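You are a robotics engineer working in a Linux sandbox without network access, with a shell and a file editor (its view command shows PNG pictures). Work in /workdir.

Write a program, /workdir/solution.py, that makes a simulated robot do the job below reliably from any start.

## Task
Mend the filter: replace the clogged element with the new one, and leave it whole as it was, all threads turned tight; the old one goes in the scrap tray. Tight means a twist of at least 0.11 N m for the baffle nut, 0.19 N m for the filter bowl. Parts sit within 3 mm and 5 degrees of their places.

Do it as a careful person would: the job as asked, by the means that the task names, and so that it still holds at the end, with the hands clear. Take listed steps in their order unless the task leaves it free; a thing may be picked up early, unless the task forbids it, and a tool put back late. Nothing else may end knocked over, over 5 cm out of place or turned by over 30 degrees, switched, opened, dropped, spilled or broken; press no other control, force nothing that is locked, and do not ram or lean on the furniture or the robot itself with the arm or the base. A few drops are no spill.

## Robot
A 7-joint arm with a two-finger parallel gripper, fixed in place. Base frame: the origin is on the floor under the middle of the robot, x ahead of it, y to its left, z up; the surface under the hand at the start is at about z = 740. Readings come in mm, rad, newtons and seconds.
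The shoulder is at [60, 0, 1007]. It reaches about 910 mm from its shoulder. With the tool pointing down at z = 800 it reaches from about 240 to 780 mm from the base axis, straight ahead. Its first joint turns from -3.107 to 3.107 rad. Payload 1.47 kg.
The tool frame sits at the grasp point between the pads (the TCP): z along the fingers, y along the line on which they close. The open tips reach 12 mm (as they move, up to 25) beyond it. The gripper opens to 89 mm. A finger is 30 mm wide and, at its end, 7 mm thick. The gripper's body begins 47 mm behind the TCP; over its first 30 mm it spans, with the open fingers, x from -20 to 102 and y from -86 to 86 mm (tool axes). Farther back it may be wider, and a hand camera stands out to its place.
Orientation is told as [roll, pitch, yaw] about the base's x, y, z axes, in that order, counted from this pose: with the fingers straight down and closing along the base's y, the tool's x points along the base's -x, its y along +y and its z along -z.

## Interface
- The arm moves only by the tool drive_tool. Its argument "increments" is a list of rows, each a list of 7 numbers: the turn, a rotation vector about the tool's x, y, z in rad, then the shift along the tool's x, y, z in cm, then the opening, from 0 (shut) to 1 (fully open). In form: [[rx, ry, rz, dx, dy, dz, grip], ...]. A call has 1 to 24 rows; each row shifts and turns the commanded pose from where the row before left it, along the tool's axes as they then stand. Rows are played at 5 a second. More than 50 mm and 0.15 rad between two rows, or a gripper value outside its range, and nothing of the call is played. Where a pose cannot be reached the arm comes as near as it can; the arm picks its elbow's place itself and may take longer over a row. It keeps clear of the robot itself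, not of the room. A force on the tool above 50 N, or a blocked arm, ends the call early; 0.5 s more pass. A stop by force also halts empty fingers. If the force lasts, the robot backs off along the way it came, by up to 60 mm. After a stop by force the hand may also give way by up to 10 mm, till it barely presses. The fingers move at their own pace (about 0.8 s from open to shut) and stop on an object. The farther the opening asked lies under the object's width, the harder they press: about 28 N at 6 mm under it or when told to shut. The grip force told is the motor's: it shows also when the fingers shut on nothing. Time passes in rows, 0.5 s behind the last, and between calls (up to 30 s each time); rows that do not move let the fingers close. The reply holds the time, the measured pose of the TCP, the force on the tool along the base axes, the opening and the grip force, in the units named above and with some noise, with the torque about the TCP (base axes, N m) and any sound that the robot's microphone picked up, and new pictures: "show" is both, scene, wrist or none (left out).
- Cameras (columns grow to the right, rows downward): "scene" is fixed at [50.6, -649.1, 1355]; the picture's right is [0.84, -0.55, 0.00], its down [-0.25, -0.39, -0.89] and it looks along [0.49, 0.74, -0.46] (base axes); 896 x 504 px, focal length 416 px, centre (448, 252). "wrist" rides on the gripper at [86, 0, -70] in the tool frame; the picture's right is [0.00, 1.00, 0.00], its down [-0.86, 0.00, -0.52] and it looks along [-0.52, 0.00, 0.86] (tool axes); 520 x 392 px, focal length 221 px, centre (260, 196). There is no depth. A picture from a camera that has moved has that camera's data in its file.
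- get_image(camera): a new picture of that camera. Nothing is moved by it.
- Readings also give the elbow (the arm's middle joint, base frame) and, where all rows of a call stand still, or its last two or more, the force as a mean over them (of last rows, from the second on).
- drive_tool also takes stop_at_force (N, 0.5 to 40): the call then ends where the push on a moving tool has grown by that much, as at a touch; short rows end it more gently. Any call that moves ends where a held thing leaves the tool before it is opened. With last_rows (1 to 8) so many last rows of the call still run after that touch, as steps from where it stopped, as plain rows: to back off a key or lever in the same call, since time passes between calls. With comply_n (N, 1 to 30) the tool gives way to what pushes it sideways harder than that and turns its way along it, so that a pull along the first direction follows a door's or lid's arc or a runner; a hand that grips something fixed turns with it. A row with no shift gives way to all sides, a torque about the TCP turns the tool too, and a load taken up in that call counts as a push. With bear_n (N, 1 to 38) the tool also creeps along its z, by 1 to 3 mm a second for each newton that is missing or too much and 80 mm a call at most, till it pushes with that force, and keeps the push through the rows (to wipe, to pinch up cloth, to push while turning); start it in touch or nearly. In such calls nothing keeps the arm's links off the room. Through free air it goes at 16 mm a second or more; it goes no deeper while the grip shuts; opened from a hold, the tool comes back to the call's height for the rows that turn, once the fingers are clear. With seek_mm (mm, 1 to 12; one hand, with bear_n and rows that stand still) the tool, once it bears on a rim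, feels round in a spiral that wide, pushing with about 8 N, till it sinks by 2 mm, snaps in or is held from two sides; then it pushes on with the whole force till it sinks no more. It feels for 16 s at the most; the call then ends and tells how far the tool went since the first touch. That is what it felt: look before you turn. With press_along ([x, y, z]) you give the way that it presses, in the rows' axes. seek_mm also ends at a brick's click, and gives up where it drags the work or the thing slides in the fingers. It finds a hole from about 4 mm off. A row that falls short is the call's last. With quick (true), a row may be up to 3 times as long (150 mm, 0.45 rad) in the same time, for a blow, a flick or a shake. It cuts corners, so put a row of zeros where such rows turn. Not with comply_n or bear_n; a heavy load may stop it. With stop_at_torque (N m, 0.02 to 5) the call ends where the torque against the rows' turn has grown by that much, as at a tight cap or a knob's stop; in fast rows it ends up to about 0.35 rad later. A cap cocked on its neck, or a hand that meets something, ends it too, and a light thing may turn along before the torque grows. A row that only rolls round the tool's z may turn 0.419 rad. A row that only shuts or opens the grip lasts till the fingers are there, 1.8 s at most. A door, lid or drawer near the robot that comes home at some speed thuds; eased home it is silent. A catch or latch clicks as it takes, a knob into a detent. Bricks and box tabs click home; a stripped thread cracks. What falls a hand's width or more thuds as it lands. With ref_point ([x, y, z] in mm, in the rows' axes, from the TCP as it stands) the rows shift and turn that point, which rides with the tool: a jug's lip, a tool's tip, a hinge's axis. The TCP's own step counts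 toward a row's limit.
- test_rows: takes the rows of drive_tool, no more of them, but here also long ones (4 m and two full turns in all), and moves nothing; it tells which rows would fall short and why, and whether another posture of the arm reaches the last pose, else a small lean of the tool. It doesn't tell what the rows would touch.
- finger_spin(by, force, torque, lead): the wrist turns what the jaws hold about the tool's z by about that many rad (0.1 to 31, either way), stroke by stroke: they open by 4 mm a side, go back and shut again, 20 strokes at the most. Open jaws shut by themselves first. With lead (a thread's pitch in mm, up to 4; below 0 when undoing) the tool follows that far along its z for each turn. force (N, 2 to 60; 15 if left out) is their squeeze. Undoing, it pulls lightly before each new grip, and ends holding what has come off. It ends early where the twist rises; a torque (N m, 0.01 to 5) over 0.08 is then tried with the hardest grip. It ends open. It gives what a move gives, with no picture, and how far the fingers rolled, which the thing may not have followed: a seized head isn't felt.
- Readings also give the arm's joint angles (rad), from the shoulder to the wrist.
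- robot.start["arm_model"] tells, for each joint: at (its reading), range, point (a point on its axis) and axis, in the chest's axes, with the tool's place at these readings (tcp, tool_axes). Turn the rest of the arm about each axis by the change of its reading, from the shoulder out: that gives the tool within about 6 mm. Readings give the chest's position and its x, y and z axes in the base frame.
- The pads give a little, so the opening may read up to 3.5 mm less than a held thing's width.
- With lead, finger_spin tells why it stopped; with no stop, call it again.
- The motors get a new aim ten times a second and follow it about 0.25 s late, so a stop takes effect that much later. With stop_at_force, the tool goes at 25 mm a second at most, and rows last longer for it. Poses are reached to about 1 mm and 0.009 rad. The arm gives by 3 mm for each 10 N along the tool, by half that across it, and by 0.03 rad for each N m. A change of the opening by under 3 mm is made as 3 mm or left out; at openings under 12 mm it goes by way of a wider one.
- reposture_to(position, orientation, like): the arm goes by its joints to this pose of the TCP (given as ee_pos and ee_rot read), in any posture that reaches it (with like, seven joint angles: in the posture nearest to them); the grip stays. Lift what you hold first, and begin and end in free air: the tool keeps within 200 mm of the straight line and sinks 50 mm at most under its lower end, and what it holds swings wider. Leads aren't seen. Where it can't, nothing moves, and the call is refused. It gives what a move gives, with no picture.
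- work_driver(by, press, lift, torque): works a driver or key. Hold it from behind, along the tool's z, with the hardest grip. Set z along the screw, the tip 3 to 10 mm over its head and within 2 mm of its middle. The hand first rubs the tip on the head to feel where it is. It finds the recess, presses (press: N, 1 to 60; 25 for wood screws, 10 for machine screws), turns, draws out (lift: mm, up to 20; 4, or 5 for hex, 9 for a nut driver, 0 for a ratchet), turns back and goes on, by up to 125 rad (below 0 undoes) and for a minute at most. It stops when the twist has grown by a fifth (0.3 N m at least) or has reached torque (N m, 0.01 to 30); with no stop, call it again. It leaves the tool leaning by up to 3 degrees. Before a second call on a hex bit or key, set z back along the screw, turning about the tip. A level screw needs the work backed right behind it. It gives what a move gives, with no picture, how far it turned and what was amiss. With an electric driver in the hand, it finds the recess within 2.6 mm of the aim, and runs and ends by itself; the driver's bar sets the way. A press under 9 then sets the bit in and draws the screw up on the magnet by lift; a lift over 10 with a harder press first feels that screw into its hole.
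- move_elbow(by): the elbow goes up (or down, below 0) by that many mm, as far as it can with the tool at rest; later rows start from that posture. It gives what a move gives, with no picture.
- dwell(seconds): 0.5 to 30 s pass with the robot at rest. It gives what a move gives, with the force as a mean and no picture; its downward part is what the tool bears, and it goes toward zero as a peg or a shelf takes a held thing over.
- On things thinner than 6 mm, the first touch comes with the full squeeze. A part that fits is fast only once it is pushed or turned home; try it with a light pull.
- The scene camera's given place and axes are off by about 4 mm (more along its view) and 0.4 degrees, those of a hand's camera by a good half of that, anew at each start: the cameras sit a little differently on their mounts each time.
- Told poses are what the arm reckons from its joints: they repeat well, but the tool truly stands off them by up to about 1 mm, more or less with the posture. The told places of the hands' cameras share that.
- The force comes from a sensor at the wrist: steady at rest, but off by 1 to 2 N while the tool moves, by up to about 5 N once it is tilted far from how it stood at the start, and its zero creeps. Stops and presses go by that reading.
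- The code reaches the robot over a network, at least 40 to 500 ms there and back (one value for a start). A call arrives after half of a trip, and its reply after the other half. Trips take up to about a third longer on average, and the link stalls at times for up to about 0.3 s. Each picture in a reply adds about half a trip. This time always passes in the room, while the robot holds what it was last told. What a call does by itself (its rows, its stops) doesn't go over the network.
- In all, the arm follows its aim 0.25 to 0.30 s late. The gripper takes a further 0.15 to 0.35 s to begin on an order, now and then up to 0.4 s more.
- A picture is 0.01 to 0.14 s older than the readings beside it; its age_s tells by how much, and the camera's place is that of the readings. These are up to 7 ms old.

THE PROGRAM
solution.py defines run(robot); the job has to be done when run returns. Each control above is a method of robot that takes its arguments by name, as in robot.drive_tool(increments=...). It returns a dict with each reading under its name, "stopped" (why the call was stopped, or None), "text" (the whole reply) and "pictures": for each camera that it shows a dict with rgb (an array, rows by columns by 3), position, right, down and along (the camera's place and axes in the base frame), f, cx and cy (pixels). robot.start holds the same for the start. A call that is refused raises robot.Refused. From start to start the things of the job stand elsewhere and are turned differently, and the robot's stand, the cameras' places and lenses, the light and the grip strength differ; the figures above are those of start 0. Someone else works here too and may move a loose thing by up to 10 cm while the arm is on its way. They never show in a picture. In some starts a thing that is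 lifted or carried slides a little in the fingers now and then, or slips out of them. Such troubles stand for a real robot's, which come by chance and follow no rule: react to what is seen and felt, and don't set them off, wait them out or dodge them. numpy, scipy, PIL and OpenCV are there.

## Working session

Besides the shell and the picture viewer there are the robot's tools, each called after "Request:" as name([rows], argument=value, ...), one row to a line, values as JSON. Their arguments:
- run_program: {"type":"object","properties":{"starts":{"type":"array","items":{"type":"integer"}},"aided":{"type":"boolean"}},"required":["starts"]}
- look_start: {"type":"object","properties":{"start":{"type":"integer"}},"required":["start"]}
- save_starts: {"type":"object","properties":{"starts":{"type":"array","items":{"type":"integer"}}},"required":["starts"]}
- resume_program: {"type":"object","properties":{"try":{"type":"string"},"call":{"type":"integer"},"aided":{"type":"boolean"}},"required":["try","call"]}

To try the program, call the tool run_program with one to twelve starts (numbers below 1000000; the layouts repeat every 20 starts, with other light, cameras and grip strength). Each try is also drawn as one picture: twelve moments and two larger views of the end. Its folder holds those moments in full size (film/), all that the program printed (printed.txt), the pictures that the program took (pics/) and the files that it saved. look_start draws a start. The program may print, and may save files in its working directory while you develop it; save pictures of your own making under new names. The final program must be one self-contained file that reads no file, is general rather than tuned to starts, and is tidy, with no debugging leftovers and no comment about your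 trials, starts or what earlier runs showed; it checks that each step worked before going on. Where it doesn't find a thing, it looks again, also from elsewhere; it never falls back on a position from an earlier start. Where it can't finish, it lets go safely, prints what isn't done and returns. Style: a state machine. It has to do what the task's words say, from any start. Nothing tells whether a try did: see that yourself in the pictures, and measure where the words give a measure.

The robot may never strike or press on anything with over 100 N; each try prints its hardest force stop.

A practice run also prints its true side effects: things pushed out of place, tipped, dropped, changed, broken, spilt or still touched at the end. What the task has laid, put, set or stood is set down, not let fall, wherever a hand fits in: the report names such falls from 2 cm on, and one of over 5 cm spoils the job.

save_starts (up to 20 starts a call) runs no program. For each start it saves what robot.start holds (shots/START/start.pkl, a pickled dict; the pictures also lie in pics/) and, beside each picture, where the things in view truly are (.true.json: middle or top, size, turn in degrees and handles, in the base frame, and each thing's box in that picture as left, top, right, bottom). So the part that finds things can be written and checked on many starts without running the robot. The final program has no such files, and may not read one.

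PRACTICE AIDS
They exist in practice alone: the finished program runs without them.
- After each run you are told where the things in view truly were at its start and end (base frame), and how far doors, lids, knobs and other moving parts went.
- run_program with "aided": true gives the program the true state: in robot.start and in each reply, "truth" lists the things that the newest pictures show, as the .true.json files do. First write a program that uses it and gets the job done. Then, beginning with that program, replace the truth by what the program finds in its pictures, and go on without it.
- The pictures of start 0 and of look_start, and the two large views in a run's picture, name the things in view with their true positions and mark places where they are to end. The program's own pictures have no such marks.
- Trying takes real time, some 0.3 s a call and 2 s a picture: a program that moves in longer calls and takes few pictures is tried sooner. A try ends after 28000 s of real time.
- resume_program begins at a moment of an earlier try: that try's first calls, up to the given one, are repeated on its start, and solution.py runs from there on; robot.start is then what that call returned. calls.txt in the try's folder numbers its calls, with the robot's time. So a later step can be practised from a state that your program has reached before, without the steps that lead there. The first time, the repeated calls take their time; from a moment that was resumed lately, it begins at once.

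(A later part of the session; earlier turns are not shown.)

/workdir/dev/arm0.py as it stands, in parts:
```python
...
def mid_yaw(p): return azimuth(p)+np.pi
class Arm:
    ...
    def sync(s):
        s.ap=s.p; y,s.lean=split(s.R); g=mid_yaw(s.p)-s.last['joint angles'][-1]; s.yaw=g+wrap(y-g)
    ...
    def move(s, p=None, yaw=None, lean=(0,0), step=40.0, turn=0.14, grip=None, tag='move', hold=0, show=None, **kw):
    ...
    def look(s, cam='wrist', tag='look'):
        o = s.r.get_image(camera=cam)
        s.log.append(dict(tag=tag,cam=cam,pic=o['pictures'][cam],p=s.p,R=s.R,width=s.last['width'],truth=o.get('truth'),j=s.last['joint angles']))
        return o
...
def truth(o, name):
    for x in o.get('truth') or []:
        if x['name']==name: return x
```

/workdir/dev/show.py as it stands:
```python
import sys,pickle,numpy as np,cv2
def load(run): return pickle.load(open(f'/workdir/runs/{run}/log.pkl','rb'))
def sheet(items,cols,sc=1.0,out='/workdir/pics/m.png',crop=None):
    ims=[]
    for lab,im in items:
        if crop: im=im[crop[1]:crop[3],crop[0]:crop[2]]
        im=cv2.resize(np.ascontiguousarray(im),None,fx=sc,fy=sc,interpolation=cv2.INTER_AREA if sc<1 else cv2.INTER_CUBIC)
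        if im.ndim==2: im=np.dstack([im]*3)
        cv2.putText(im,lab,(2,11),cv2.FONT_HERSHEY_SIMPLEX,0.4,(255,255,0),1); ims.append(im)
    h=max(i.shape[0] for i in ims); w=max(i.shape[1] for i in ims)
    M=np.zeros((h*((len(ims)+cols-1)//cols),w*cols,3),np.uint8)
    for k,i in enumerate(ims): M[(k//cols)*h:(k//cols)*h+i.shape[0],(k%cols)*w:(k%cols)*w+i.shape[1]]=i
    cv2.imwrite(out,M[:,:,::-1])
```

```bash
cd /workdir; tail -n 22 runs/007_start0/calls.txt; cut -c1-200 runs/007_start0/printed.txt | head -40; tail -n 14 runs/008_start0/calls.txt;  cut -c1-200 runs/008_start0/printed.txt | head -40
```

```text
56 386.1 s drive_tool
57 388.0 s drive_tool
58 389.8 s drive_tool
59 391.9 s drive_tool
60 393.4 s drive_tool
61 398.4 s drive_tool
62 399.8 s drive_tool
63 401.3 s drive_tool
64 402.9 s drive_tool
65 404.8 s drive_tool
66 407.0 s drive_tool
67 408.7 s drive_tool
68 410.5 s drive_tool
69 412.5 s drive_tool
70 413.9 s drive_tool
71 417.3 s drive_tool
72 484.6 s finger_spin
73 485.0 s get_image
74 550.3 s finger_spin
75 550.6 s get_image
76 574.9 s finger_spin
77 575.2 s get_image
move t=382.1 p [406.9, 312.7, 899.3] r [-0.002, -0.002, 0.0] F [-0.3, 0.1, -0.1] T [-0.02, -0.04, 0.01] w 52.7 g 0.0 j7 -2.52 
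move t=383.8 p [406.5, 313.0, 821.0] r [0.0, -0.002, 0.0] F [-0.6, 0.4, 0.1] T [-0.06, -0.08, 0.01] w 52.7 g 0.0 j7 -2.709 
move t=386.1 p [406.7, 313.3, 781.3] r [0.002, 0.007, -0.002] F [-0.6, 0.5, 0.0] T [-0.08, -0.07, 0.01] w 52.7 g 0.1 j7 -2.787 
jaws t=388.0 p [406.8, 313.3, 781.4] r [0.002, 0.007, -0.002] F [-0.6, 0.4, -0.1] T [-0.06, -0.08, 0.01] w 27.9 g 24.6 j7 -2.787 
move t=389.8 p [406.5, 313.0, 904.7] r [0.003, -0.003, 0.0] F [-0.5, 0.5, -0.3] T [-0.07, -0.07, 0.0] w 27.9 g 25.7 j7 -2.515 
move t=391.9 p [550.4, 250.1, 905.5] r [0.0, 0.0, 0.0] F [-0.4, 0.4, 0.0] T [-0.05, -0.05, 0.01] w 27.9 g 24.9 j7 -2.972 
move t=393.4 p [550.1, 250.0, 894.8] r [0.0, 0.0, 0.0] F [-0.4, 0.5, -0.2] T [-0.07, -0.05, 0.01] w 27.9 g 24.8 j7 -2.981 
move t=398.4 p [550.1, 250.0, 841.5] r [0.0, 0.0, 0.0] F [-0.3, 0.3, 0.2] T [-0.05, -0.03, 0.01] w 27.9 g 25.3 j7 -3.035 STOP stopped in row 20: the force on the tool changed by as much as was asked; 
jaws t=399.8 p [550.1, 250.1, 841.5] r [0.0, 0.0, 0.0] F [-0.2, 0.3, -0.1] T [-0.05, -0.03, 0.01] w 44.0 g 0.1 j7 -3.035 
move t=401.3 p [549.7, 249.7, 905.3] r [-0.004, -0.002, 0.0] F [-0.4, 0.6, -0.2] T [-0.1, -0.06, 0.0] w 44.0 g 0.0 j7 -2.978 
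move t=402.9 p [439.4, 211.6, 904.3] r [-0.004, -0.002, 0.004] F [-0.5, 0.6, 0.1] T [-0.08, -0.04, 0.01] w 44.0 g 0.0 j7 -2.534 
move t=404.8 p [440.2, 209.3, 800.4] r [0.005, 0.002, 0.0] F [-0.4, 0.6, -0.1] T [-0.1, -0.06, 0.01] w 44.0 g 0.1 j7 -2.983 
move t=407.0 p [443.4, 213.1, 777.1] r [-0.038, -0.016, -0.011] F [-4.6, 3.7, 20.6] T [-1.66, -0.32, -0.25] w 45.9 g 5.7 j7 -2.948 
jaws t=408.7 p [440.3, 210.2, 768.7] r [0.003, -0.002, -0.002] F [-0.1, 0.1, 0.4] T [-0.06, -0.03, 0.02] w 26.0 g 28.0 j7 -3.03 
move t=410.5 p [440.2, 210.6, 900.0] r [-0.007, 0.002, 0.0] F [-0.1, 0.6, 0.0] T [-0.09, 0.0, 0.01] w 26.0 g 27.6 j7 -2.559 
move t=412.5 p [550.0, 249.7, 900.1] r [0.004, 0.0, -0.001] F [-0.4, 0.6, -0.1] T [-0.09, -0.06, 0.01] w 26.0 g 27.4 j7 -2.993 
move t=413.9 p [550.0, 249.3, 885.0] r [0.004, 0.0, -0.001] F [-0.3, 0.6, -0.2] T [-0.08, -0.03, 0.01] w 26.0 g 28.1 j7 -3.009 
move t=417.3 p [550.0, 250.2, 872.2] r [-0.005, 0.004, -0.002] F [-0.4, 0.9, 0.3] T [-0.09, -0.04, 0.02] w 26.0 g 28.2 j7 -3.016 STOP stopped in row 12: the force on the tool changed by as much as was
spin t=484.6 p [550.5, 250.2, 869.2] r [0.012, -0.007, 0.871] F [-0.3, 0.5, -0.3] T [-0.07, -0.04, 0.01] w 38.8 g 0.1 j7 2.075 
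     > fingers rolled: 21.118
     > strokes: 7
{'name': 'baffle nut', 'centre': [550.0, 250.0, 849.0], 'size': [36.0, 36.0, 17.0], 'yaw': -40.0, 'tilt': 0, 'foot_top_z': [841.0, 858.0]}
spin t=550.3 p [550.8, 250.0, 867.1] r [0.007, -0.003, 0.169] F [-0.4, 0.3, -0.4] T [-0.04, -0.05, 0.01] w 38.8 g 0.0 j7 2.77 
     > fingers rolled: 16.406
     > strokes: 6
{'name': 'baffle nut', 'centre': [550.0, 250.0, 846.0], 'size': [36.0, 36.0, 17.0], 'yaw': 102.0, 'tilt': 0, 'foot_top_z': [838.0, 855.0]}
spin t=574.9 p [550.4, 250.2, 867.0] r [-0.002, 0.007, -2.471] F [-0.1, 0.5, -0.4] T [-0.08, -0.01, 0.01] w 39.1 g 0.1 j7 -0.658 STOP the twist at the wrist rose to the torque asked for
     > fingers rolled: 0.471
     > strokes: 2
{'name': 'baffle nut', 'centre': [550.0, 250.0, 846.0], 'size': [36.0, 36.0, 17.0], 'yaw': 83.0, 'tilt': 0, 'foot_top_z': [838.0, 855.0]}
88 653.6 s finger_spin
89 653.9 s get_image
90 655.8 s drive_tool
91 657.5 s drive_tool
92 659.0 s drive_tool
93 660.4 s drive_tool
94 661.9 s drive_tool
95 663.4 s drive_tool
96 664.9 s drive_tool
97 666.4 s drive_tool
98 667.9 s drive_tool
99 669.4 s drive_tool
100 671.0 s drive_tool
101 672.5 s drive_tool
taken
move t=576.9 p [549.8, 250.6, 966.7] r [-0.002, 0.009, -2.471] F [-0.5, 1.1, -0.4] T [-0.17, -0.06, 0.01] w 53.3 g 0.0 j7 -0.581 
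move t=581.4 p [451.1, 119.1, 965.4] r [-0.002, 0.003, 0.005] F [-0.7, 0.9, -0.5] T [-0.13, -0.08, 0.02] w 75.3 g 0.0 j7 -2.435 
move t=583.3 p [451.2, 120.2, 880.1] r [-0.002, -0.002, -0.005] F [-0.3, 0.6, -0.5] T [-0.08, -0.03, 0.02] w 75.3 g 0.1 j7 -2.429 
move t=585.9 p [451.2, 120.5, 824.2] r [0.005, -0.003, 0.003] F [-0.2, 0.6, -0.4] T [-0.08, -0.02, 0.01] w 75.3 g 0.2 j7 -2.428 
jaws t=587.6 p [451.3, 120.6, 824.3] r [0.003, -0.003, 0.003] F [-0.2, 0.6, -0.2] T [-0.11, -0.03, 0.01] w 49.9 g 27.8 j7 -2.428 
move t=589.4 p [451.0, 120.5, 965.1] r [0.004, 0.002, 0.004] F [-0.1, 0.6, -1.0] T [-0.07, 0.0, 0.01] w 49.9 g 27.9 j7 -2.443 
move t=591.8 p [551.4, 248.8, 964.1] r [-0.004, 0.0, -0.005] F [-0.2, 0.6, -0.9] T [-0.09, -0.02, 0.02] w 49.9 g 27.4 j7 -2.339 
move t=593.3 p [550.1, 250.0, 950.1] r [-0.004, 0.002, -0.005] F [-0.3, 0.6, -0.8] T [-0.08, -0.04, 0.03] w 49.9 g 27.7 j7 -2.327 
move t=596.9 p [549.3, 250.3, 889.8] r [0.003, -0.002, 0.003] F [-0.3, 0.4, -0.9] T [-0.06, -0.03, 0.01] w 49.9 g 28.1 j7 -2.288 
move t=600.1 p [550.3, 249.8, 876.8] r [0.003, -0.004, 0.003] F [-0.1, 0.4, 0.1] T [-0.1, -0.04, 0.03] w 49.9 g 27.8 j7 -2.279 STOP stopped in row 11: the force on the tool changed by as much as was a
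spin t=653.6 p [550.0, 250.0, 873.3] r [-0.005, -0.007, 3.107] F [-0.5, 0.7, -0.4] T [-0.11, -0.06, 0.01] w 74.7 g 0.0 j7 0.574 STOP the twist at the wrist rose to the torque asked for
     > fingers rolled: 12.13
     > strokes: 6
{'name': 'filter bowl', 'centre': [550.0, 250.0, 838.0], 'size': [53.0, 53.0, 100.0], 'yaw': 98.0, 'tilt': 0, 'foot_top_z': [788.0, 888.0]}
jaws t=655.8 p [550.0, 250.0, 873.4] r [-0.005, -0.007, 3.107] F [-0.5, 0.6, -0.2] T [-0.09, -0.06, 0.01] w 49.3 g 28.1 j7 0.574 
jaws t=657.5 p [550.0, 250.0, 873.4] r [-0.005, -0.007, 3.107] F [-0.4, 0.9, -0.1] T [-0.13, -0.05, 0.01] w 49.3 g 28.0 j7 0.574 
tw t=659.0 p [550.0, 250.0, 873.4] r [-0.005, -0.007, 3.107] F [-0.5, 0.7, -0.2] T [-0.1, -0.06, 0.01] w 49.3 g 27.6 j7 0.574 
tw t=660.4 p [550.0, 250.0, 873.4] r [-0.005, -0.007, 3.107] F [-0.5, 0.5, -0.3] T [-0.1, -0.09, 0.27] w 49.3 g 28.2 j7 0.574 
tw t=661.9 p [550.0, 250.0, 873.4] r [-0.005, -0.007, 3.105] F [-0.4, 0.5, -0.3] T [-0.09, -0.07, 0.27] w 49.3 g 28.0 j7 0.574 
tw t=663.4 p [550.0, 250.0, 873.4] r [-0.005, -0.007, 3.098] F [-0.2, 0.3, -0.2] T [-0.09, -0.04, 0.34] w 49.3 g 27.8 j7 0.581 
tw t=664.9 p [550.0, 250.0, 873.4] r [-0.005, -0.007, 3.098] F [-0.3, 0.3, -0.2] T [-0.09, -0.05, 0.34] w 49.3 g 28.4 j7 0.583 
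tw t=666.4 p [550.0, 250.0, 873.4] r [-0.005, -0.007, 3.091] F [-0.3, 0.3, -0.2] T [-0.08, -0.05, 0.37] w 49.3 g 27.7 j7 0.59 
tw t=667.9 p [550.0, 250.0, 873.4] r [-0.005, -0.007, 3.082] F [-0.3, 0.3, -0.5] T [-0.09, -0.06, 0.36] w 49.3 g 28.1 j7 0.597 
tw t=669.4 p [550.0, 250.0, 873.4] r [-0.005, -0.007, 3.082] F [-0.5, 0.5, -0.3] T [-0.11, -0.09, 0.33] w 49.3 g 27.7 j7 0.597 
clock: 669.4
ee_pos: [550.0, 250.0, 873.4]
ee_rot: [-0.005, -0.007, 3.082]
force: [-0.5, 0.5, -0.3]
mean force: [-0.36, 0.38, -0.37]
ft_torque: [-0.11, -0.09, 0.33]
width: 49.3
grip_force: 27.7
joint angles: [0.246, 0.375, 0.25, 1.843, -0.101, 0.941, 0.597]
elbow: [207.1, 50.0, 1261.0]
joints allow a turn about the tool's z of: [2.618, -4.189]
chest position: [0.1, 0.1, 1007.0]
chest axes: [[1.0, 0.0, 0.0], [0.0, 1.0, 0.0], [0.0, 0.0, 1.0]]
jaws t=671.0 p [550.0, 249.9, 873.3] r [-0.005, -0.007, 3.069] F [-0.5, 0.7, -0.4] T [-0.11, -0.07, 0.02] w 75.6 g 0.0 j7 0.611 
move t=672.5 p [550.2, 249.3, 972.6] r [-0.005, -0.007, 3.069] F [-0.4, 0.5, -0.9] T [-0.08, -0.04, 0.02] w 75.6 g 0.1 j7 0.588 
```

```bash
cd /workdir; cat > dev/e1.py <<'E'
import builtins
def run(robot):
    f=open('trace.txt','w'); print=lambda *x: builtins.print(*x,file=f,flush=True)
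    a=Arm(robot); a.note=lambda tag,o:(setattr(a,'last',o),o)[1]; a.grip=0
    name='baffle nut'
    def st(tag,look=True):
        L=a.last; t=truth(a.look(),name) if look else None
        print('  ',tag,np.round(a.p-c,1),'F',L['force'],'T',L['ft_torque'],'w',L['width'],t and (np.round(np.array(t['centre'])-c),t['yaw'],t['tilt']),(L['stopped'] or '')[:60])
    c=np.array([550,250,0.]); y=mid_yaw(c)
    a.move(c+[0,0,885],y+2)
    for d,lean in [((0,0),0),((1,0),0),((0,1.5),0),((2,0),0),((0,3),0),((0,0),0.05),((0,0),0.1)]:
        print(d,lean)
        p=c+[d[0],d[1],0]+29*np.array([0,-np.sin(lean),0])
        a.move(p+[0,0,882],y+2,lean=(lean,0),hold=2)
        a.move(p+[0,0,866],y+2,lean=(lean,0),step=1,stop_at_force=3); st('touch')
        a.move(a.ap,y-2,lean=a.lean,turn=0.15*0.9,bear_n=4,stop_at_torque=0.1); a.sync(); st('turned')
        o=a.move(a.ap+[0,0,6],None,lean=a.lean,step=1,stop_at_force=4); st('pull')
        if o['stopped']:
            a.move(a.ap,y+2.9,lean=a.lean,turn=0.14,stop_at_torque=0.2); st('back')
            o=a.move(a.ap+[0,0,10],None,lean=a.lean,step=1,stop_at_force=4); st('pull')
            if o['stopped']: break
        a.move(a.ap*[1,1,0]+[0,0,885])
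E
cat dev/arm0.py dev/e1.py > solution.py
```

```text
(no output)
```

Request:
resume_program(try="runs/007_start0", call=70, aided=true)

```text
start 0: the program ran to its end; ended at 623 s after 95 calls; force stops 0; side effects: af baffle is still touched; picture: runs/014_start0/film.png
truly, at the start (base frame, mm): new element middle [407.0, 313.0, 759.0], turned 60.0 degrees; baffle nut middle [550.0, 250.0, 846.0], turned -90.0 degrees; filter bowl middle [550.0, 250.0, 838.0], turned -90.0 degrees; clogged element middle [550.0, 250.0, 819.0], turned -90.0 degrees; scrap top [545.0, 450.0, 744.0], turned -90.0 degrees; gripper finger middle [550.0, -98.0, 770.0], turned -90.0 degrees; arm plate middle [530.0, -220.0, 780.0], turned -87.0 degrees; knurled nut middle [625.0, -95.0, 755.0], turned -90.0 degrees; servo drive middle [625.0, -220.0, 764.0], turned -92.0 degrees
truly, at the end (base frame, mm): new element middle [550.0, 250.0, 819.0], turned 60.0 degrees; baffle nut middle [550.0, 249.0, 865.0], turned 119.0 degrees; filter bowl middle [451.0, 120.0, 790.0], turned 92.0 degrees; clogged element middle [546.0, 450.0, 763.0], turned -90.0 degrees; scrap top [545.0, 450.0, 744.0], turned -90.0 degrees; scrap tray middle [545.0, 450.0, 755.0], turned -90.0 degrees; leaflet middle [838.0, 240.0, 873.0], turned -97.0 degrees; gripper finger middle [550.0, -98.0, 770.0], turned -90.0 degrees; knurled nut middle [625.0, -95.0, 755.0], turned -90.0 degrees
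```

```bash
cd /workdir; cat runs/014_start0/trace.txt | cut -c1-220
```

```text
(0, 0) 0
   touch [1.000e-01 0.000e+00 8.725e+02] F [-0.1, 0.6, 0.2] T [-0.09, -0.04, 0.0] w 26.0 (array([  0.,   0., 852.]), 52.0, 0) stopped in row 13: the force on the tool changed by as much 
   turned [ 0.000e+00 -2.000e-01  8.718e+02] F [-2.4, 0.2, 3.4] T [-0.09, 0.01, 0.02] w 26.0 (array([  0.,   0., 852.]), -177.0, 0) 
   pull [ 0.000e+00 -2.000e-01  8.718e+02] F [-0.6, 0.5, -0.9] T [-0.09, -0.05, 0.0] w 26.0 (array([  0.,   0., 852.]), -177.0, 0) stopped in row 6: the force on the tool changed by as much a
   back [ 6.000e-01 -1.000e-01  8.725e+02] F [-0.1, 0.2, 1.9] T [-0.1, -0.05, 0.0] w 26.0 (array([  0.,   0., 852.]), 104.0, 0) 
   pull [5.000e-01 3.000e-01 8.822e+02] F [-0.3, 0.6, -0.5] T [-0.09, -0.03, 0.01] w 26.0 (array([  0.,   0., 862.]), 104.0, 0) 
(1, 0) 0
   touch [2.000e-01 1.000e-01 8.727e+02] F [-0.6, 0.5, -0.3] T [-0.12, 0.01, 0.02] w 26.0 (array([  0.,   0., 852.]), 52.0, 0) stopped in row 11: the force on the tool changed by as much 
   turned [2.000e-01 0.000e+00 8.719e+02] F [-6.6, -0.3, 4.7] T [-0.12, -0.04, 0.03] w 26.0 (array([  0.,   0., 852.]), -176.0, 0) 
   pull [1.000e-01 0.000e+00 8.719e+02] F [-0.7, 0.6, -0.1] T [-0.08, 0.01, -0.01] w 26.0 (array([  0.,   0., 852.]), -176.0, 0) stopped in row 3: the force on the tool changed by as much a
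   back [4.000e-01 2.000e-01 8.724e+02] F [-2.8, -0.2, 2.8] T [-0.08, -0.05, 0.01] w 26.0 (array([  0.,   0., 853.]), 105.0, 0) 
   pull [1.20e+00 1.00e-01 8.82e+02] F [-0.4, 0.7, -0.6] T [-0.11, -0.05, 0.02] w 26.0 (array([  1.,   0., 862.]), 104.0, 0) 
(0, 1.5) 0
   touch [  1.2   2.  873.9] F [-0.5, 0.2, 0.0] T [-0.11, -0.05, 0.01] w 26.0 (array([  1.,   2., 854.]), 53.0, 0) stopped in row 11: the force on the tool changed by as much 
   turned [ 3.000e-01 -1.000e-01  8.715e+02] F [-4.7, -2.1, 2.6] T [-0.06, -0.06, 0.02] w 26.0 (array([  0.,   0., 852.]), -176.0, 0) 
   pull [ 3.000e-01 -1.000e-01  8.715e+02] F [-2.4, -1.4, 0.2] T [-0.14, -0.04, 0.0] w 26.0 (array([  0.,   0., 852.]), -176.0, 0) stopped in row 3: the force on the tool changed by as much a
   back [4.000e-01 2.000e-01 8.721e+02] F [-5.0, -3.5, 3.3] T [-0.18, -0.02, 0.0] w 26.0 (array([  0.,   0., 853.]), 105.0, 0) 
   pull [  1.3   2.  881.2] F [-0.1, 0.6, -0.4] T [-0.09, -0.01, 0.01] w 26.0 (array([  1.,   2., 862.]), 105.0, 0) 
(2, 0) 0
   touch [  2.9   2.1 874.3] F [-0.3, 0.5, 0.3] T [-0.07, -0.03, 0.01] w 26.0 (array([  3.,   2., 855.]), 54.0, 0) stopped in row 11: the force on the tool changed by as much 
   turned [  2.9   2.1 874.2] F [-0.5, -0.3, 3.2] T [-0.09, -0.07, 0.03] w 26.0 (array([  3.,   2., 854.]), -176.0, 0) 
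   pull [  2.1   2.  878.3] F [-0.3, 0.6, -0.7] T [-0.09, -0.04, 0.01] w 26.0 (array([  2.,   2., 858.]), -176.0, 0) 
(0, 3) 0
   touch [-4.00e-01  2.70e+00  8.74e+02] F [-0.2, 0.6, 0.3] T [-0.1, -0.02, 0.02] w 26.0 (array([  0.,   3., 854.]), 53.0, 0) stopped in row 9: the force on the tool changed by as much a
   turned [1.000e-01 8.000e-01 8.722e+02] F [0.8, -2.0, 2.1] T [-0.06, -0.14, 0.03] w 25.1 (array([  0.,   0., 852.]), -165.0, 0) 
   pull [2.000e-01 8.000e-01 8.722e+02] F [0.1, -2.4, -0.4] T [-0.07, -0.13, 0.03] w 25.1 (array([  0.,   0., 852.]), -165.0, 0) stopped in row 5: the force on the tool changed by as much a
   back [4.00e-01 7.00e-01 8.73e+02] F [1.6, -2.6, 1.5] T [-0.12, -0.09, 0.01] w 25.1 (array([  0.,   0., 853.]), 116.0, 1) 
   pull [-7.000e-01  2.500e+00  8.824e+02] F [-0.2, 0.6, -0.5] T [-0.09, -0.03, 0.01] w 25.1 (array([ -2.,   2., 862.]), 116.0, 1) 
(0, 0) 0.05
   touch [-8.00e-01  1.50e+00  8.75e+02] F [-0.6, 0.4, 0.2] T [-0.04, -0.03, 0.01] w 25.1 (array([ -2.,   3., 855.]), 65.0, 3) stopped in row 11: the force on the tool changed by as much 
   turned [ 1.000e-01 -5.000e-01  8.726e+02] F [-0.6, -1.8, 3.8] T [-0.14, -0.1, 0.0] w 25.1 (array([  0.,   0., 852.]), -163.0, 0) 
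   pull [ 1.000e-01 -5.000e-01  8.726e+02] F [-0.1, -2.3, -0.4] T [-0.1, -0.1, 0.0] w 25.1 (array([  0.,   0., 852.]), -163.0, 0) stopped in row 2: the force on the tool changed by as much a
   back [ 4.000e-01 -8.000e-01  8.735e+02] F [0.9, -3.7, 1.8] T [-0.22, -0.09, 0.01] w 25.1 (array([  0.,   0., 853.]), 118.0, 4) 
   pull [-2.000e-01  1.400e+00  8.826e+02] F [-0.4, 0.6, -0.4] T [-0.09, -0.06, 0.01] w 25.1 (array([ -1.,   2., 862.]), 119.0, 4) 
(0, 0) 0.1
   touch [-7.000e-01 -2.000e+00  8.737e+02] F [-0.6, 0.1, 0.1] T [-0.04, -0.07, 0.01] w 25.1 (array([  0.,   0., 853.]), 69.0, 4) stopped in row 11: the force on the tool changed by as much 
   turned [  0.   -2.3 872.9] F [1.2, -0.5, 2.7] T [-0.06, -0.29, 0.01] w 25.1 (array([  0.,   0., 852.]), -164.0, 0) 
   pull [-1.000e-01 -2.300e+00  8.729e+02] F [3.0, -0.5, -0.8] T [-0.05, -0.13, 0.02] w 25.1 (array([  0.,   0., 852.]), -164.0, 0) stopped in row 6: the force on the tool changed by as much a
   back [-2.000e-01 -2.400e+00  8.742e+02] F [1.5, -1.7, 1.3] T [-0.14, -0.08, 0.0] w 25.1 (array([  0.,   0., 853.]), 119.0, 5) 
   pull [ -1.   -1.2 883.3] F [-0.5, 0.3, -0.5] T [-0.04, -0.07, 0.01] w 25.1 (array([ -1.,   1., 863.]), 119.0, 5) 
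```

```bash
cd /workdir; grep -n "593.3" runs/008_start0/calls.txt; cat > dev/e1.py <<'E'
import builtins
np.set_printoptions(suppress=True)
def run(robot):
    f=open('trace.txt','w'); print=lambda *x: builtins.print(*x,file=f,flush=True)
    a=Arm(robot); a.note=lambda tag,o:(setattr(a,'last',o),o)[1]; a.grip=0
    name='filter bowl'
    def st(tag,look=True):
        L=a.last; t=truth(a.look(),name) if look else None
        print('  ',tag,np.round(a.p-c,1),'F',L['force'],'T',L['ft_torque'],'w',L['width'],t and (np.round(np.array(t['centre'])-c),t['yaw'],t['tilt']),(L['stopped'] or '')[:20])
    c=np.array([550,250,0.]); y=mid_yaw(c)
    a.move(c+[0,0,950],y+2)
    for d,lean in [((0,0),0),((1.5,0),0),((0,2.5),0),((-3.5,0),0),((0,-5),0),((0,0),0.035),((0,0),0.07)]:
        print(d,lean)
        p=c+[d[0],d[1],0]+84*np.array([0,-np.sin(lean),0])
        a.move(p+[0,0,950],y+2,lean=(lean,0),hold=2); a.sync(); a.move(p+[0,0,950],y+2,lean=(lean,0),hold=2); st('over')
        a.move(p+[0,0,870],y+2,lean=(lean,0),step=3,stop_at_force=3); st('touch')
        if a.p[2]<885:
            a.move(a.ap,y-2,lean=a.lean,turn=0.15*0.9,bear_n=4,stop_at_torque=0.15); a.sync(); st('turned')
            o=a.move(a.ap+[0,0,6],None,lean=a.lean,step=1,stop_at_force=4); st('pull')
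            if o['stopped']:
                a.move(a.ap+[0,0,1.5],y+2.9,lean=a.lean,turn=0.14,stop_at_torque=0.3); st('back')
                o=a.move(a.ap+[0,0,10],None,lean=a.lean,step=1,stop_at_force=4); st('pull')
                if o['stopped']: break
        a.move(a.ap*[1,1,0]+[0,0,950],lean=a.lean,step=10)
E
cat dev/arm0.py dev/e1.py > solution.py
```

```text
85:85 593.3 s drive_tool
```

Request:
resume_program(try="runs/008_start0", call=85, aided=true)

```text
start 0: the program ran to its end; ended at 855 s after 115 calls; force stops 0; side effects: af bowl is still touched; picture: runs/015_start0/film.png
truly, at the start (base frame, mm): new element middle [407.0, 313.0, 759.0], turned 60.0 degrees; baffle nut middle [550.0, 250.0, 846.0], turned -90.0 degrees; filter bowl middle [550.0, 250.0, 838.0], turned -90.0 degrees; clogged element middle [550.0, 250.0, 819.0], turned -90.0 degrees; scrap top [545.0, 450.0, 744.0], turned -90.0 degrees; gripper finger middle [550.0, -98.0, 770.0], turned -90.0 degrees; arm plate middle [530.0, -220.0, 780.0], turned -87.0 degrees; knurled nut middle [625.0, -95.0, 755.0], turned -90.0 degrees; servo drive middle [625.0, -220.0, 764.0], turned -92.0 degrees
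truly, at the end (base frame, mm): new element middle [550.0, 250.0, 819.0], turned 60.0 degrees; baffle nut middle [550.0, 250.0, 846.0], turned 83.0 degrees; filter bowl middle [548.0, 247.0, 915.0], turned 113.0 degrees; clogged element middle [546.0, 450.0, 763.0], turned -90.0 degrees; scrap top [545.0, 450.0, 744.0], turned -90.0 degrees; scrap tray middle [545.0, 450.0, 755.0], turned -90.0 degrees; leaflet middle [838.0, 240.0, 873.0], turned -97.0 degrees; gripper finger middle [550.0, -98.0, 770.0], turned -90.0 degrees; knurled nut middle [625.0, -95.0, 755.0], turned -90.0 degrees
```

```bash
cd /workdir; cat runs/015_start0/trace.txt | cut -c1-220
```

```text
(0, 0) 0
   over [  0.1   0.2 949.9] F [-0.1, 0.6, -1.1] T [-0.09, -0.01, 0.01] w 49.9 (array([  0.,   0., 916.]), 53.0, 0) 
   touch [  0.3  -0.4 876.4] F [0.0, 0.5, -0.3] T [-0.06, -0.05, 0.02] w 49.9 (array([  0.,   0., 842.]), 54.0, 0) stopped in row 3: th
   turned [  0.1   0.4 875.3] F [-1.5, 0.0, 3.1] T [-0.12, 0.02, 0.05] w 49.9 (array([  0.,   0., 841.]), -176.0, 0) 
   pull [  0.1   0.3 875.3] F [-0.4, 0.8, -0.7] T [-0.11, -0.03, -0.02] w 49.9 (array([  0.,   0., 841.]), -176.0, 0) stopped in row 6: th
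   back [ -0.1  -0.3 876.7] F [-0.8, 0.4, 2.8] T [-0.15, -0.07, 0.0] w 49.9 (array([  0.,   0., 842.]), 105.0, 0) 
   pull [  0.    0.1 885.5] F [-0.4, 0.6, -1.1] T [-0.08, -0.04, 0.01] w 49.9 (array([  0.,   0., 851.]), 105.0, 1) 
(1.5, 0) 0
   over [  1.4  -0.1 949.5] F [-0.5, 0.6, -1.0] T [-0.09, -0.07, 0.01] w 49.9 (array([  1.,   0., 915.]), 54.0, 0) 
   touch [  1.5   0.6 879.4] F [-0.8, 0.5, -0.3] T [-0.12, -0.04, 0.02] w 49.9 (array([  1.,   1., 845.]), 54.0, 0) stopped in row 24: t
   turned [  0.2   0.4 875.8] F [-5.4, -1.4, 1.9] T [-0.09, -0.08, 0.05] w 49.9 (array([  0.,   0., 841.]), -175.0, 0) 
   pull [  0.1   0.4 875.8] F [-4.8, -1.2, 0.3] T [-0.05, -0.1, 0.0] w 49.9 (array([  0.,   0., 841.]), -175.0, 0) stopped in row 3: th
   back [  1.5  -0.1 877.1] F [-3.0, -1.3, 2.2] T [-0.21, 0.08, 0.0] w 49.9 (array([  1.,   0., 842.]), 106.0, 1) 
   pull [  1.9   0.7 885.9] F [-0.4, 0.6, -1.0] T [-0.09, -0.05, 0.01] w 49.9 (array([  1.,   1., 851.]), 106.0, 1) 
(0, 2.5) 0
   over [ -0.2   2.6 950. ] F [-0.3, 0.7, -1.1] T [-0.11, -0.04, 0.02] w 49.9 (array([ -1.,   3., 916.]), 54.0, 1) 
   touch [  0.3   1.8 879.8] F [-0.1, 0.0, -0.4] T [-0.13, -0.05, 0.01] w 49.9 (array([  0.,   2., 845.]), 54.0, 1) stopped in row 24: t
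   turned [  0.1   0.1 875.4] F [-2.2, -5.1, 3.7] T [-0.14, 0.01, 0.06] w 49.9 (array([  0.,   0., 841.]), -175.0, 0) 
   pull [  0.1   0.1 875.4] F [-0.2, -2.5, 0.1] T [-0.11, 0.0, 0.06] w 49.9 (array([  0.,   0., 841.]), -175.0, 0) stopped in row 5: th
   back [ -0.1   1.1 876.7] F [-0.6, -3.3, 1.8] T [-0.33, -0.01, 0.02] w 49.9 (array([  0.,   1., 842.]), 106.0, 0) 
   pull [ -0.7   2.6 885.6] F [-0.3, 0.6, -1.2] T [-0.09, -0.04, 0.01] w 49.9 (array([ -1.,   3., 851.]), 107.0, 0) 
(-3.5, 0) 0
   over [ -3.1  -0.3 949.4] F [-0.3, 0.6, -1.2] T [-0.09, -0.03, 0.02] w 49.9 (array([ -3.,   0., 915.]), 54.0, 0) 
   touch [ -3.3  -0.2 880.1] F [0.1, 0.5, 0.1] T [-0.08, -0.02, 0.02] w 49.9 (array([ -4.,   0., 846.]), 54.0, 0) stopped in row 24: t
   turned [  0.1  -0.1 875.6] F [6.9, 2.0, 1.8] T [-0.16, 0.19, 0.06] w 49.9 (array([  0.,   0., 841.]), -175.0, 0) 
   pull [  0.1  -0.1 875.6] F [0.8, 0.9, -0.2] T [-0.07, 0.0, -0.03] w 49.9 (array([  0.,   0., 841.]), -175.0, 0) stopped in row 3: th
   back [ -0.1   0.2 876.7] F [0.2, 1.2, 2.1] T [-0.06, -0.02, 0.0] w 49.9 (array([  0.,   0., 842.]), 106.0, 0) 
   pull [ -0.2   0.1 886.2] F [-0.2, 0.4, -1.2] T [-0.06, -0.03, 0.02] w 49.9 (array([  0.,   0., 852.]), 106.0, 0) 
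(0, -5) 0
   over [  0.5  -4.8 950.1] F [-0.3, 0.3, -1.1] T [-0.05, -0.04, 0.02] w 49.9 (array([  0.,  -4., 916.]), 55.0, 0) 
   touch [  0.1  -3.9 880.2] F [-0.1, 1.2, 0.1] T [-0.08, -0.02, 0.02] w 49.9 (array([  0.,  -4., 846.]), 55.0, 0) stopped in row 24: t
   turned [  0.3  -2.9 879.5] F [-1.1, 3.1, 3.3] T [-0.08, 0.0, 0.07] w 49.9 (array([  0.,  -3., 846.]), -174.0, 2) 
   pull [  0.1  -3.  879.6] F [-0.2, 3.7, -0.3] T [0.05, -0.03, 0.01] w 49.9 (array([  0.,  -4., 846.]), -174.0, 2) stopped in row 6: th
   back [  0.8  -4.1 880.2] F [0.9, 3.3, -0.8] T [-0.02, -0.07, -0.01] w 49.9 (array([  0.,  -4., 846.]), 107.0, 1) 
   pull [ -0.1  -4.  889.5] F [0.7, 3.4, -2.5] T [0.05, -0.12, 0.01] w 49.9 (array([ -1.,  -4., 855.]), 107.0, 1) 
(0, 0) 0.035
   over [ -0.5  -2.9 950.3] F [-0.5, 0.4, -1.3] T [-0.06, -0.06, 0.01] w 49.9 (array([ -1.,  -1., 916.]), 56.0, 3) 
   touch [  0.2  -0.9 877.1] F [1.5, 3.0, -1.2] T [-0.22, 0.01, 0.03] w 49.9 (array([  0.,   0., 842.]), 56.0, 0) stopped in row 3: th
   turned [ -0.1  -0.2 874.2] F [-0.6, 5.6, 1.4] T [0.07, -0.35, 0.04] w 49.6 (array([  0.,   0., 841.]), -172.0, 0) 
   pull [ -0.1  -0.1 874.2] F [-0.1, 1.8, -0.1] T [-0.06, -0.06, 0.02] w 49.6 (array([  0.,   0., 841.]), -172.0, 0) stopped in row 4: th
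   back [  0.2  -0.7 875.2] F [-1.8, -2.3, 1.8] T [-0.37, 0.02, 0.0] w 49.6 (array([  0.,   0., 842.]), 112.0, 1) 
   pull [ -0.4   0.  884.7] F [-0.4, 0.4, -1.4] T [-0.06, -0.05, 0.02] w 49.6 (array([  0.,   1., 852.]), 112.0, 1) 
(0, 0) 0.07
   over [  0.   -5.6 949.4] F [-0.6, 0.4, -1.4] T [-0.06, -0.08, 0.01] w 49.6 (array([ -1.,  -3., 917.]), 60.0, 4) 
   touch [ -1.5  -5.9 878.8] F [0.3, 0.8, 0.0] T [0.0, -0.06, 0.01] w 49.6 (array([ -2.,  -3., 846.]), 60.0, 4) stopped in row 24: t
   turned [ -0.6  -5.4 876.9] F [0.6, 1.2, 3.6] T [-0.09, -0.19, 0.03] w 49.3 (array([  0.,  -3., 844.]), -169.0, 4) 
   pull [ -0.7  -5.7 877.1] F [0.4, 0.9, -0.5] T [-0.02, -0.09, 0.0] w 49.3 (array([ -1.,  -3., 844.]), -169.0, 4) stopped in row 6: th
   back [ -0.8  -4.9 878.4] F [2.2, 2.3, 1.2] T [0.09, -0.19, -0.03] w 49.3 (array([ -2.,  -2., 845.]), 113.0, 4) 
   pull [ -1.4  -5.9 887.3] F [0.1, 0.7, -1.6] T [0.0, -0.02, 0.01] w 49.3 (array([ -2.,  -4., 854.]), 113.0, 4) 
```

```bash
cd /workdir/dev; cat > data.py <<'E'
import pickle,glob,numpy as np,cv2,os
from show import sheet
GOOD=['009_start%d'%i for i in range(10)]+['011_start%d'%i for i in (10,11,12,13,14,15,16,17,18,19,23,28)]
def load(run): return pickle.load(open(f'/workdir/runs/{run}/log.pkl','rb'))
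def tr(l,name):
    for t in l['truth'] or []:
        if t['name']==name: return t
def proj(pic,P):
    d=np.array(P,float)-np.array(pic['position']); z=d@np.array(pic['along'])
    return np.stack([pic['cx']+pic['f']*(d@np.array(pic['right']))/z, pic['cy']+pic['f']*(d@np.array(pic['down']))/z],-1),z
def crop(l,name,half,out=260):
    t=tr(l,name); uv,z=proj(l['pic'],t['centre']); h=half*l['pic']['f']/z; s=out/(2*h)
    M=np.array([[s,0,out/2-s*uv[0]],[0,s,out/2-s*uv[1]]])
    return cv2.warpAffine(l['pic']['rgb'],M,(out,out),flags=cv2.INTER_CUBIC),M
E
cat > v2.py <<'E'
from data import *
it=[]
for r in GOOD[10:]:
    for i,l in enumerate(load(r)):
        if l['tag']=='fallen_lo_filter bowl' and tr(l,'filter bowl') and len(it)<4:
            it.append((f"{r} {i} {tr(l,'filter bowl')['tilt']}",crop(l,'filter bowl',65,390)[0]))
n=len(it)
for r in GOOD[10:]:
    for i,l in enumerate(load(r)):
        if l['tag']=='fallen_lo_baffle nut' and tr(l,'baffle nut') and len(it)<n+8:
            it.append((f"{r} {i} {tr(l,'baffle nut')['tilt']}",crop(l,'baffle nut',28,390)[0]))
sheet(it,4)
E
python v2.py
```

```text
(no output)
```

View /workdir/pics/m.png

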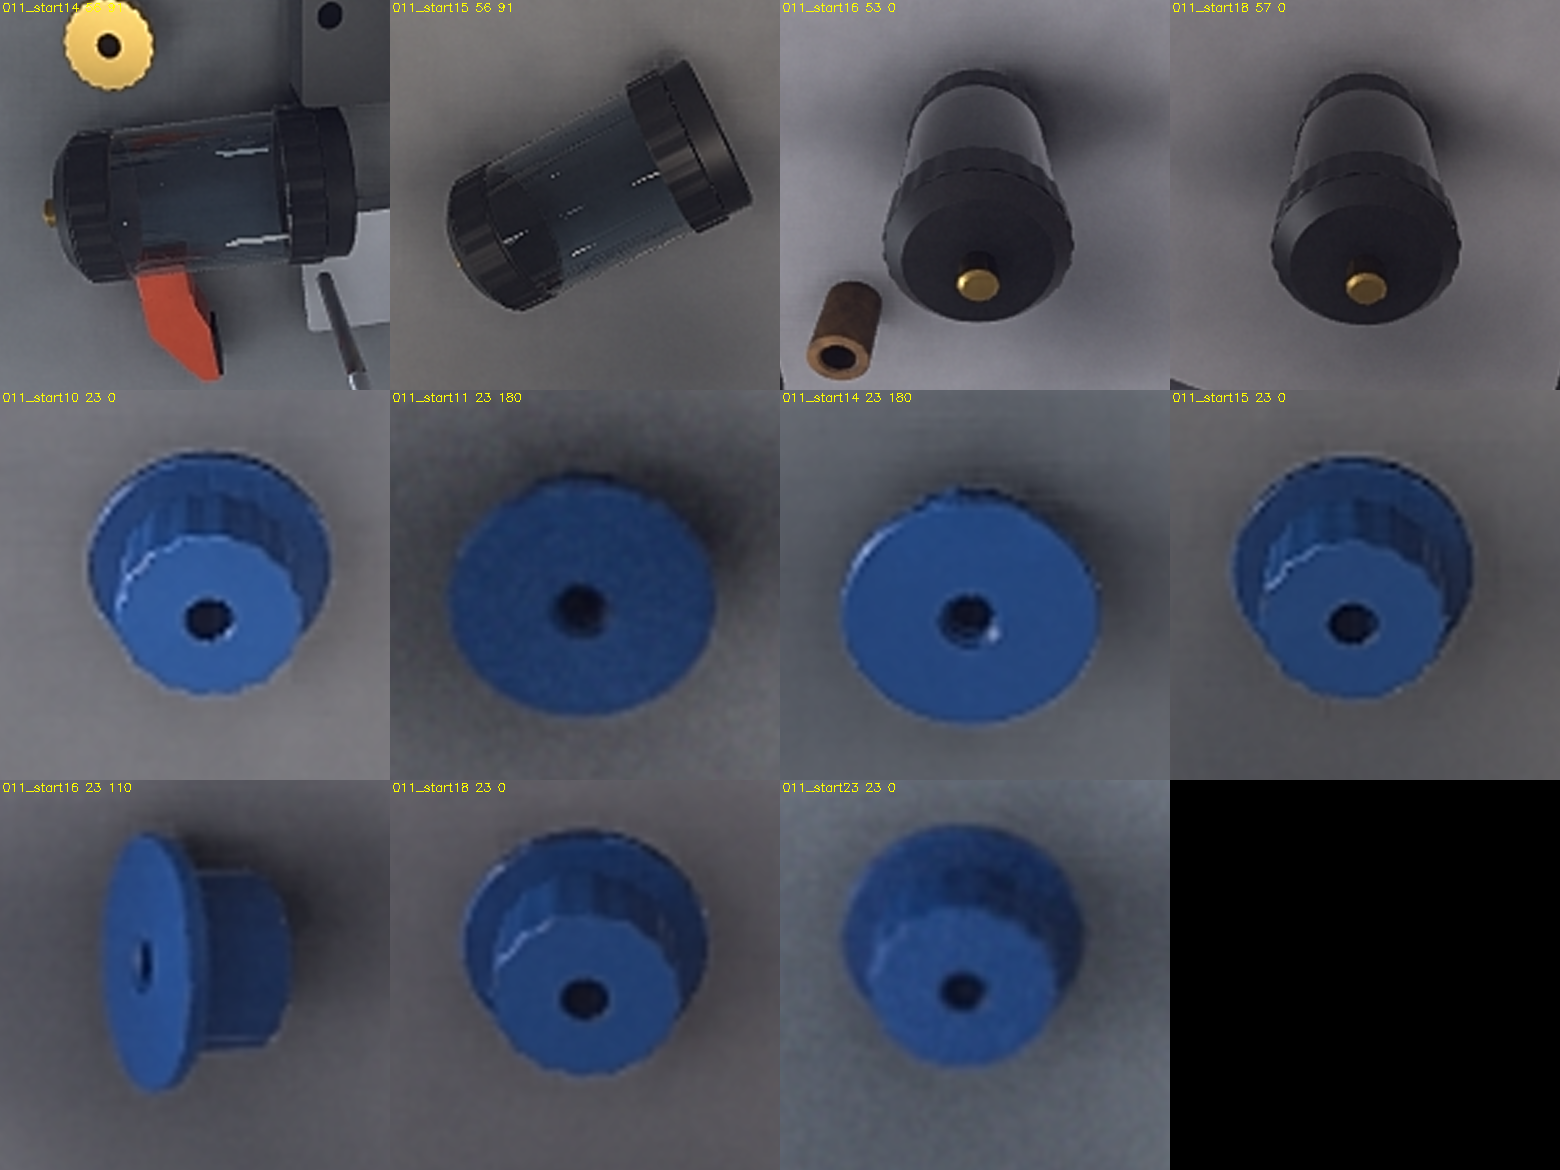

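```bash
mkdir -p /workdir/src; cd /workdir/src; cat > a_head.py <<'E'
"""Mend the filter: bowl off, baffle nut off, element changed, nut and bowl turned tight again.

Lengths are in mm and angles in rad.  A pose is a 4 x 4 matrix in the base frame.
"""
from collections import namedtuple

import cv2
import numpy as np
from scipy.spatial.transform import Rotation

UP = np.array([0.0, 0.0, 1.0])
TOOL_DOWN = np.diag([-1.0, 1.0, -1.0])


# ---------------------------------------------------------------- geometry

def unit(v):
    return v / (np.linalg.norm(v, axis=-1, keepdims=True) + 1e-9)


def flat(v):
    return np.asarray(v, float) * [1, 1, 0]


def wrap(angle):
    return (angle + np.pi) % (2 * np.pi) - np.pi


def level(heading):
    """Level unit vector(s) with this heading."""
    heading = np.asarray(heading, float)
    return np.stack([np.cos(heading), np.sin(heading), 0 * heading], -1)


def turn(rotation_vector):
    return Rotation.from_rotvec(rotation_vector).as_matrix()


def pose_of(axes, position):
    pose = np.eye(4)
    pose[:3, :3], pose[:3, 3] = axes, position
    return pose


def carry_points(pose, points):
    return points @ pose[:3, :3].T + pose[:3, 3]


def grid(*ranges):
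    return np.stack(np.meshgrid(*ranges, indexing="ij"), -1).reshape(-1, len(ranges))


E
cat > ../dev/v3.py <<'E'
import sys; sys.path.insert(0,'/workdir/src')
from a_head import *
from data import *
import json
def finger_tip(w): return np.sqrt(55**2-(w/2-9)**2)-30
def hand_blocks(w):
    h,tip=w/2,finger_tip(w)
    B=[]
    for s in (-1,1):
        B.append([(x,s*y,z) for x in (-15,15) for y,z in ((h,tip),(h+7,tip),(h+13,tip-20),(h+15,tip-42),(h,tip-42))])
        B.append([(x,s*y,z) for x in (-15,15) for y,z in ((h+2,tip-40),(h+20,tip-40),(h+50,tip-72),(62,-95),(14,-80))])
    B.append([(x,y,z) for x in (-37,37) for y in (-52,52) for z in (-66,-150)])
    return [np.array(b,float) for b in B]
it=[]
L=load('011_start10'); L2=load('011_start15')
for l in [L[4],L[8],L[13],L[15],L[19],L[11],L2[4],L2[16],L2[19]]:
    im=cv2.resize(l['pic']['rgb'],None,fx=1,fy=1); im=np.clip(im*1.6,0,255).astype(np.uint8)
    for b in hand_blocks(l['width']):
        uv,z=proj(l['pic'],b@l['R'].T+l['p'])
        if z.min()<1: print('behind',z.min())
        cv2.polylines(im,[cv2.convexHull(np.int32(np.round(uv*8)))],True,(255,0,0),1,cv2.LINE_AA,3)
    it.append((f"w {l['width']} f {l['pic']['f']:.0f}",im[170:]))
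sheet(it,3)
E
cd ../dev; python v3.py
```

```text
behind -42.476306486077775
behind -42.967350504731755
behind -42.22662732329093
behind -42.67421903081132
behind -42.87656964838709
behind -42.234796405856464
behind -42.795336705482285
behind -43.356291116984885
behind -43.296023800353204
```

View /workdir/pics/m.png

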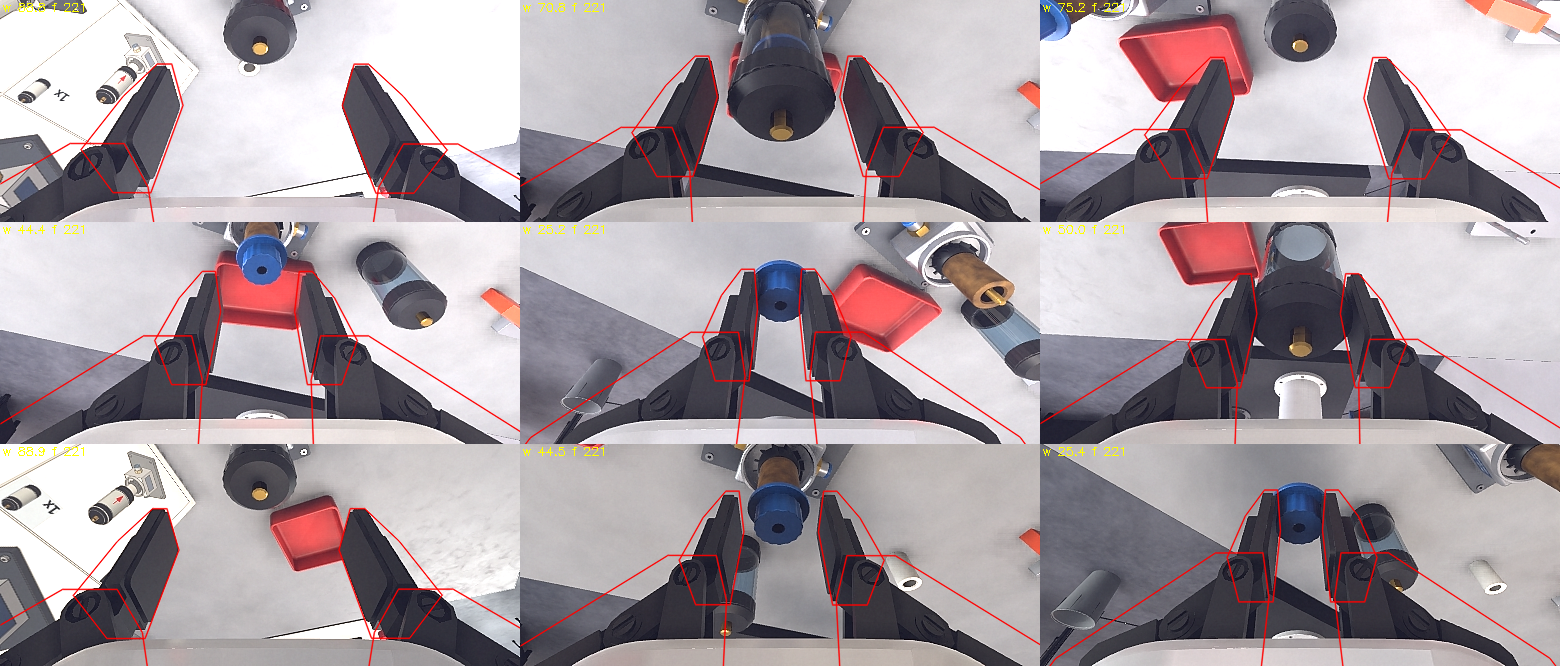

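```bash
cd /workdir/dev; cat > v4.py <<'E'
from data import *
it=[]
for r in GOOD:
    L=load(r)
    meds=[np.median(l['pic']['rgb'][:230].reshape(-1,3),0).astype(int).tolist() for l in L if l['cam']=='wrist']
    print(r,np.percentile(meds,[0,50,100],axis=0).astype(int).tolist())
    k=0
    for i,l in enumerate(L):
        if l['tag'] in ('e_high','e_low','fallen_hi_new element','fallen_lo_new element','new_lo','held_new') and tr(l,'new element') and k<3:
            it.append((f"{r[9:]} {l['tag'][:9]} {tr(l,'new element')['tilt']}",crop(l,'new element',45,170)[0])); k+=1
    for i,l in enumerate(L):
        if l['tag'] in ('fallen_lo_new element',) and tr(l,'new element'):
            it.append((f"{r[9:]} {l['tag'][:9]} {tr(l,'new element')['tilt']}",crop(l,'new element',45,170)[0])); k+=1
sheet(it[:72],9)
E
python v4.py
```

```text
009_start0 [[107, 104, 105], [124, 121, 121], [142, 139, 138]]
009_start1 [[122, 118, 122], [137, 132, 137], [153, 149, 154]]
009_start2 [[102, 81, 80], [120, 108, 106], [132, 119, 116]]
009_start3 [[122, 119, 125], [134, 130, 137], [146, 141, 149]]
009_start4 [[102, 100, 101], [110, 108, 109], [122, 120, 121]]
009_start5 [[98, 99, 106], [112, 112, 120], [128, 130, 139]]
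009_start6 [[84, 88, 97], [96, 100, 110], [104, 109, 119]]
009_start7 [[99, 89, 91], [115, 110, 109], [133, 127, 124]]
009_start8 [[118, 114, 114], [134, 129, 128], [145, 142, 141]]
009_start9 [[100, 78, 83], [120, 117, 116], [138, 134, 133]]
011_start10 [[126, 121, 124], [148, 145, 149], [163, 160, 164]]
011_start11 [[96, 96, 98], [127, 125, 132], [142, 141, 144]]
011_start12 [[93, 93, 94], [109, 108, 109], [119, 118, 119]]
011_start13 [[118, 114, 113], [130, 126, 126], [144, 138, 138]]
011_start14 [[101, 102, 107], [111, 113, 119], [126, 129, 136]]
011_start15 [[103, 100, 100], [119, 113, 113], [133, 126, 127]]
011_start16 [[117, 115, 122], [132, 128, 136], [152, 151, 160]]
011_start17 [[119, 119, 128], [130, 129, 138], [145, 146, 157]]
011_start18 [[105, 96, 100], [120, 113, 118], [137, 131, 136]]
011_start19 [[95, 70, 76], [111, 109, 113], [122, 121, 124]]
011_start23 [[109, 106, 116], [121, 126, 138], [137, 145, 158]]
011_start28 [[94, 85, 84], [109, 102, 100], [128, 117, 115]]
```

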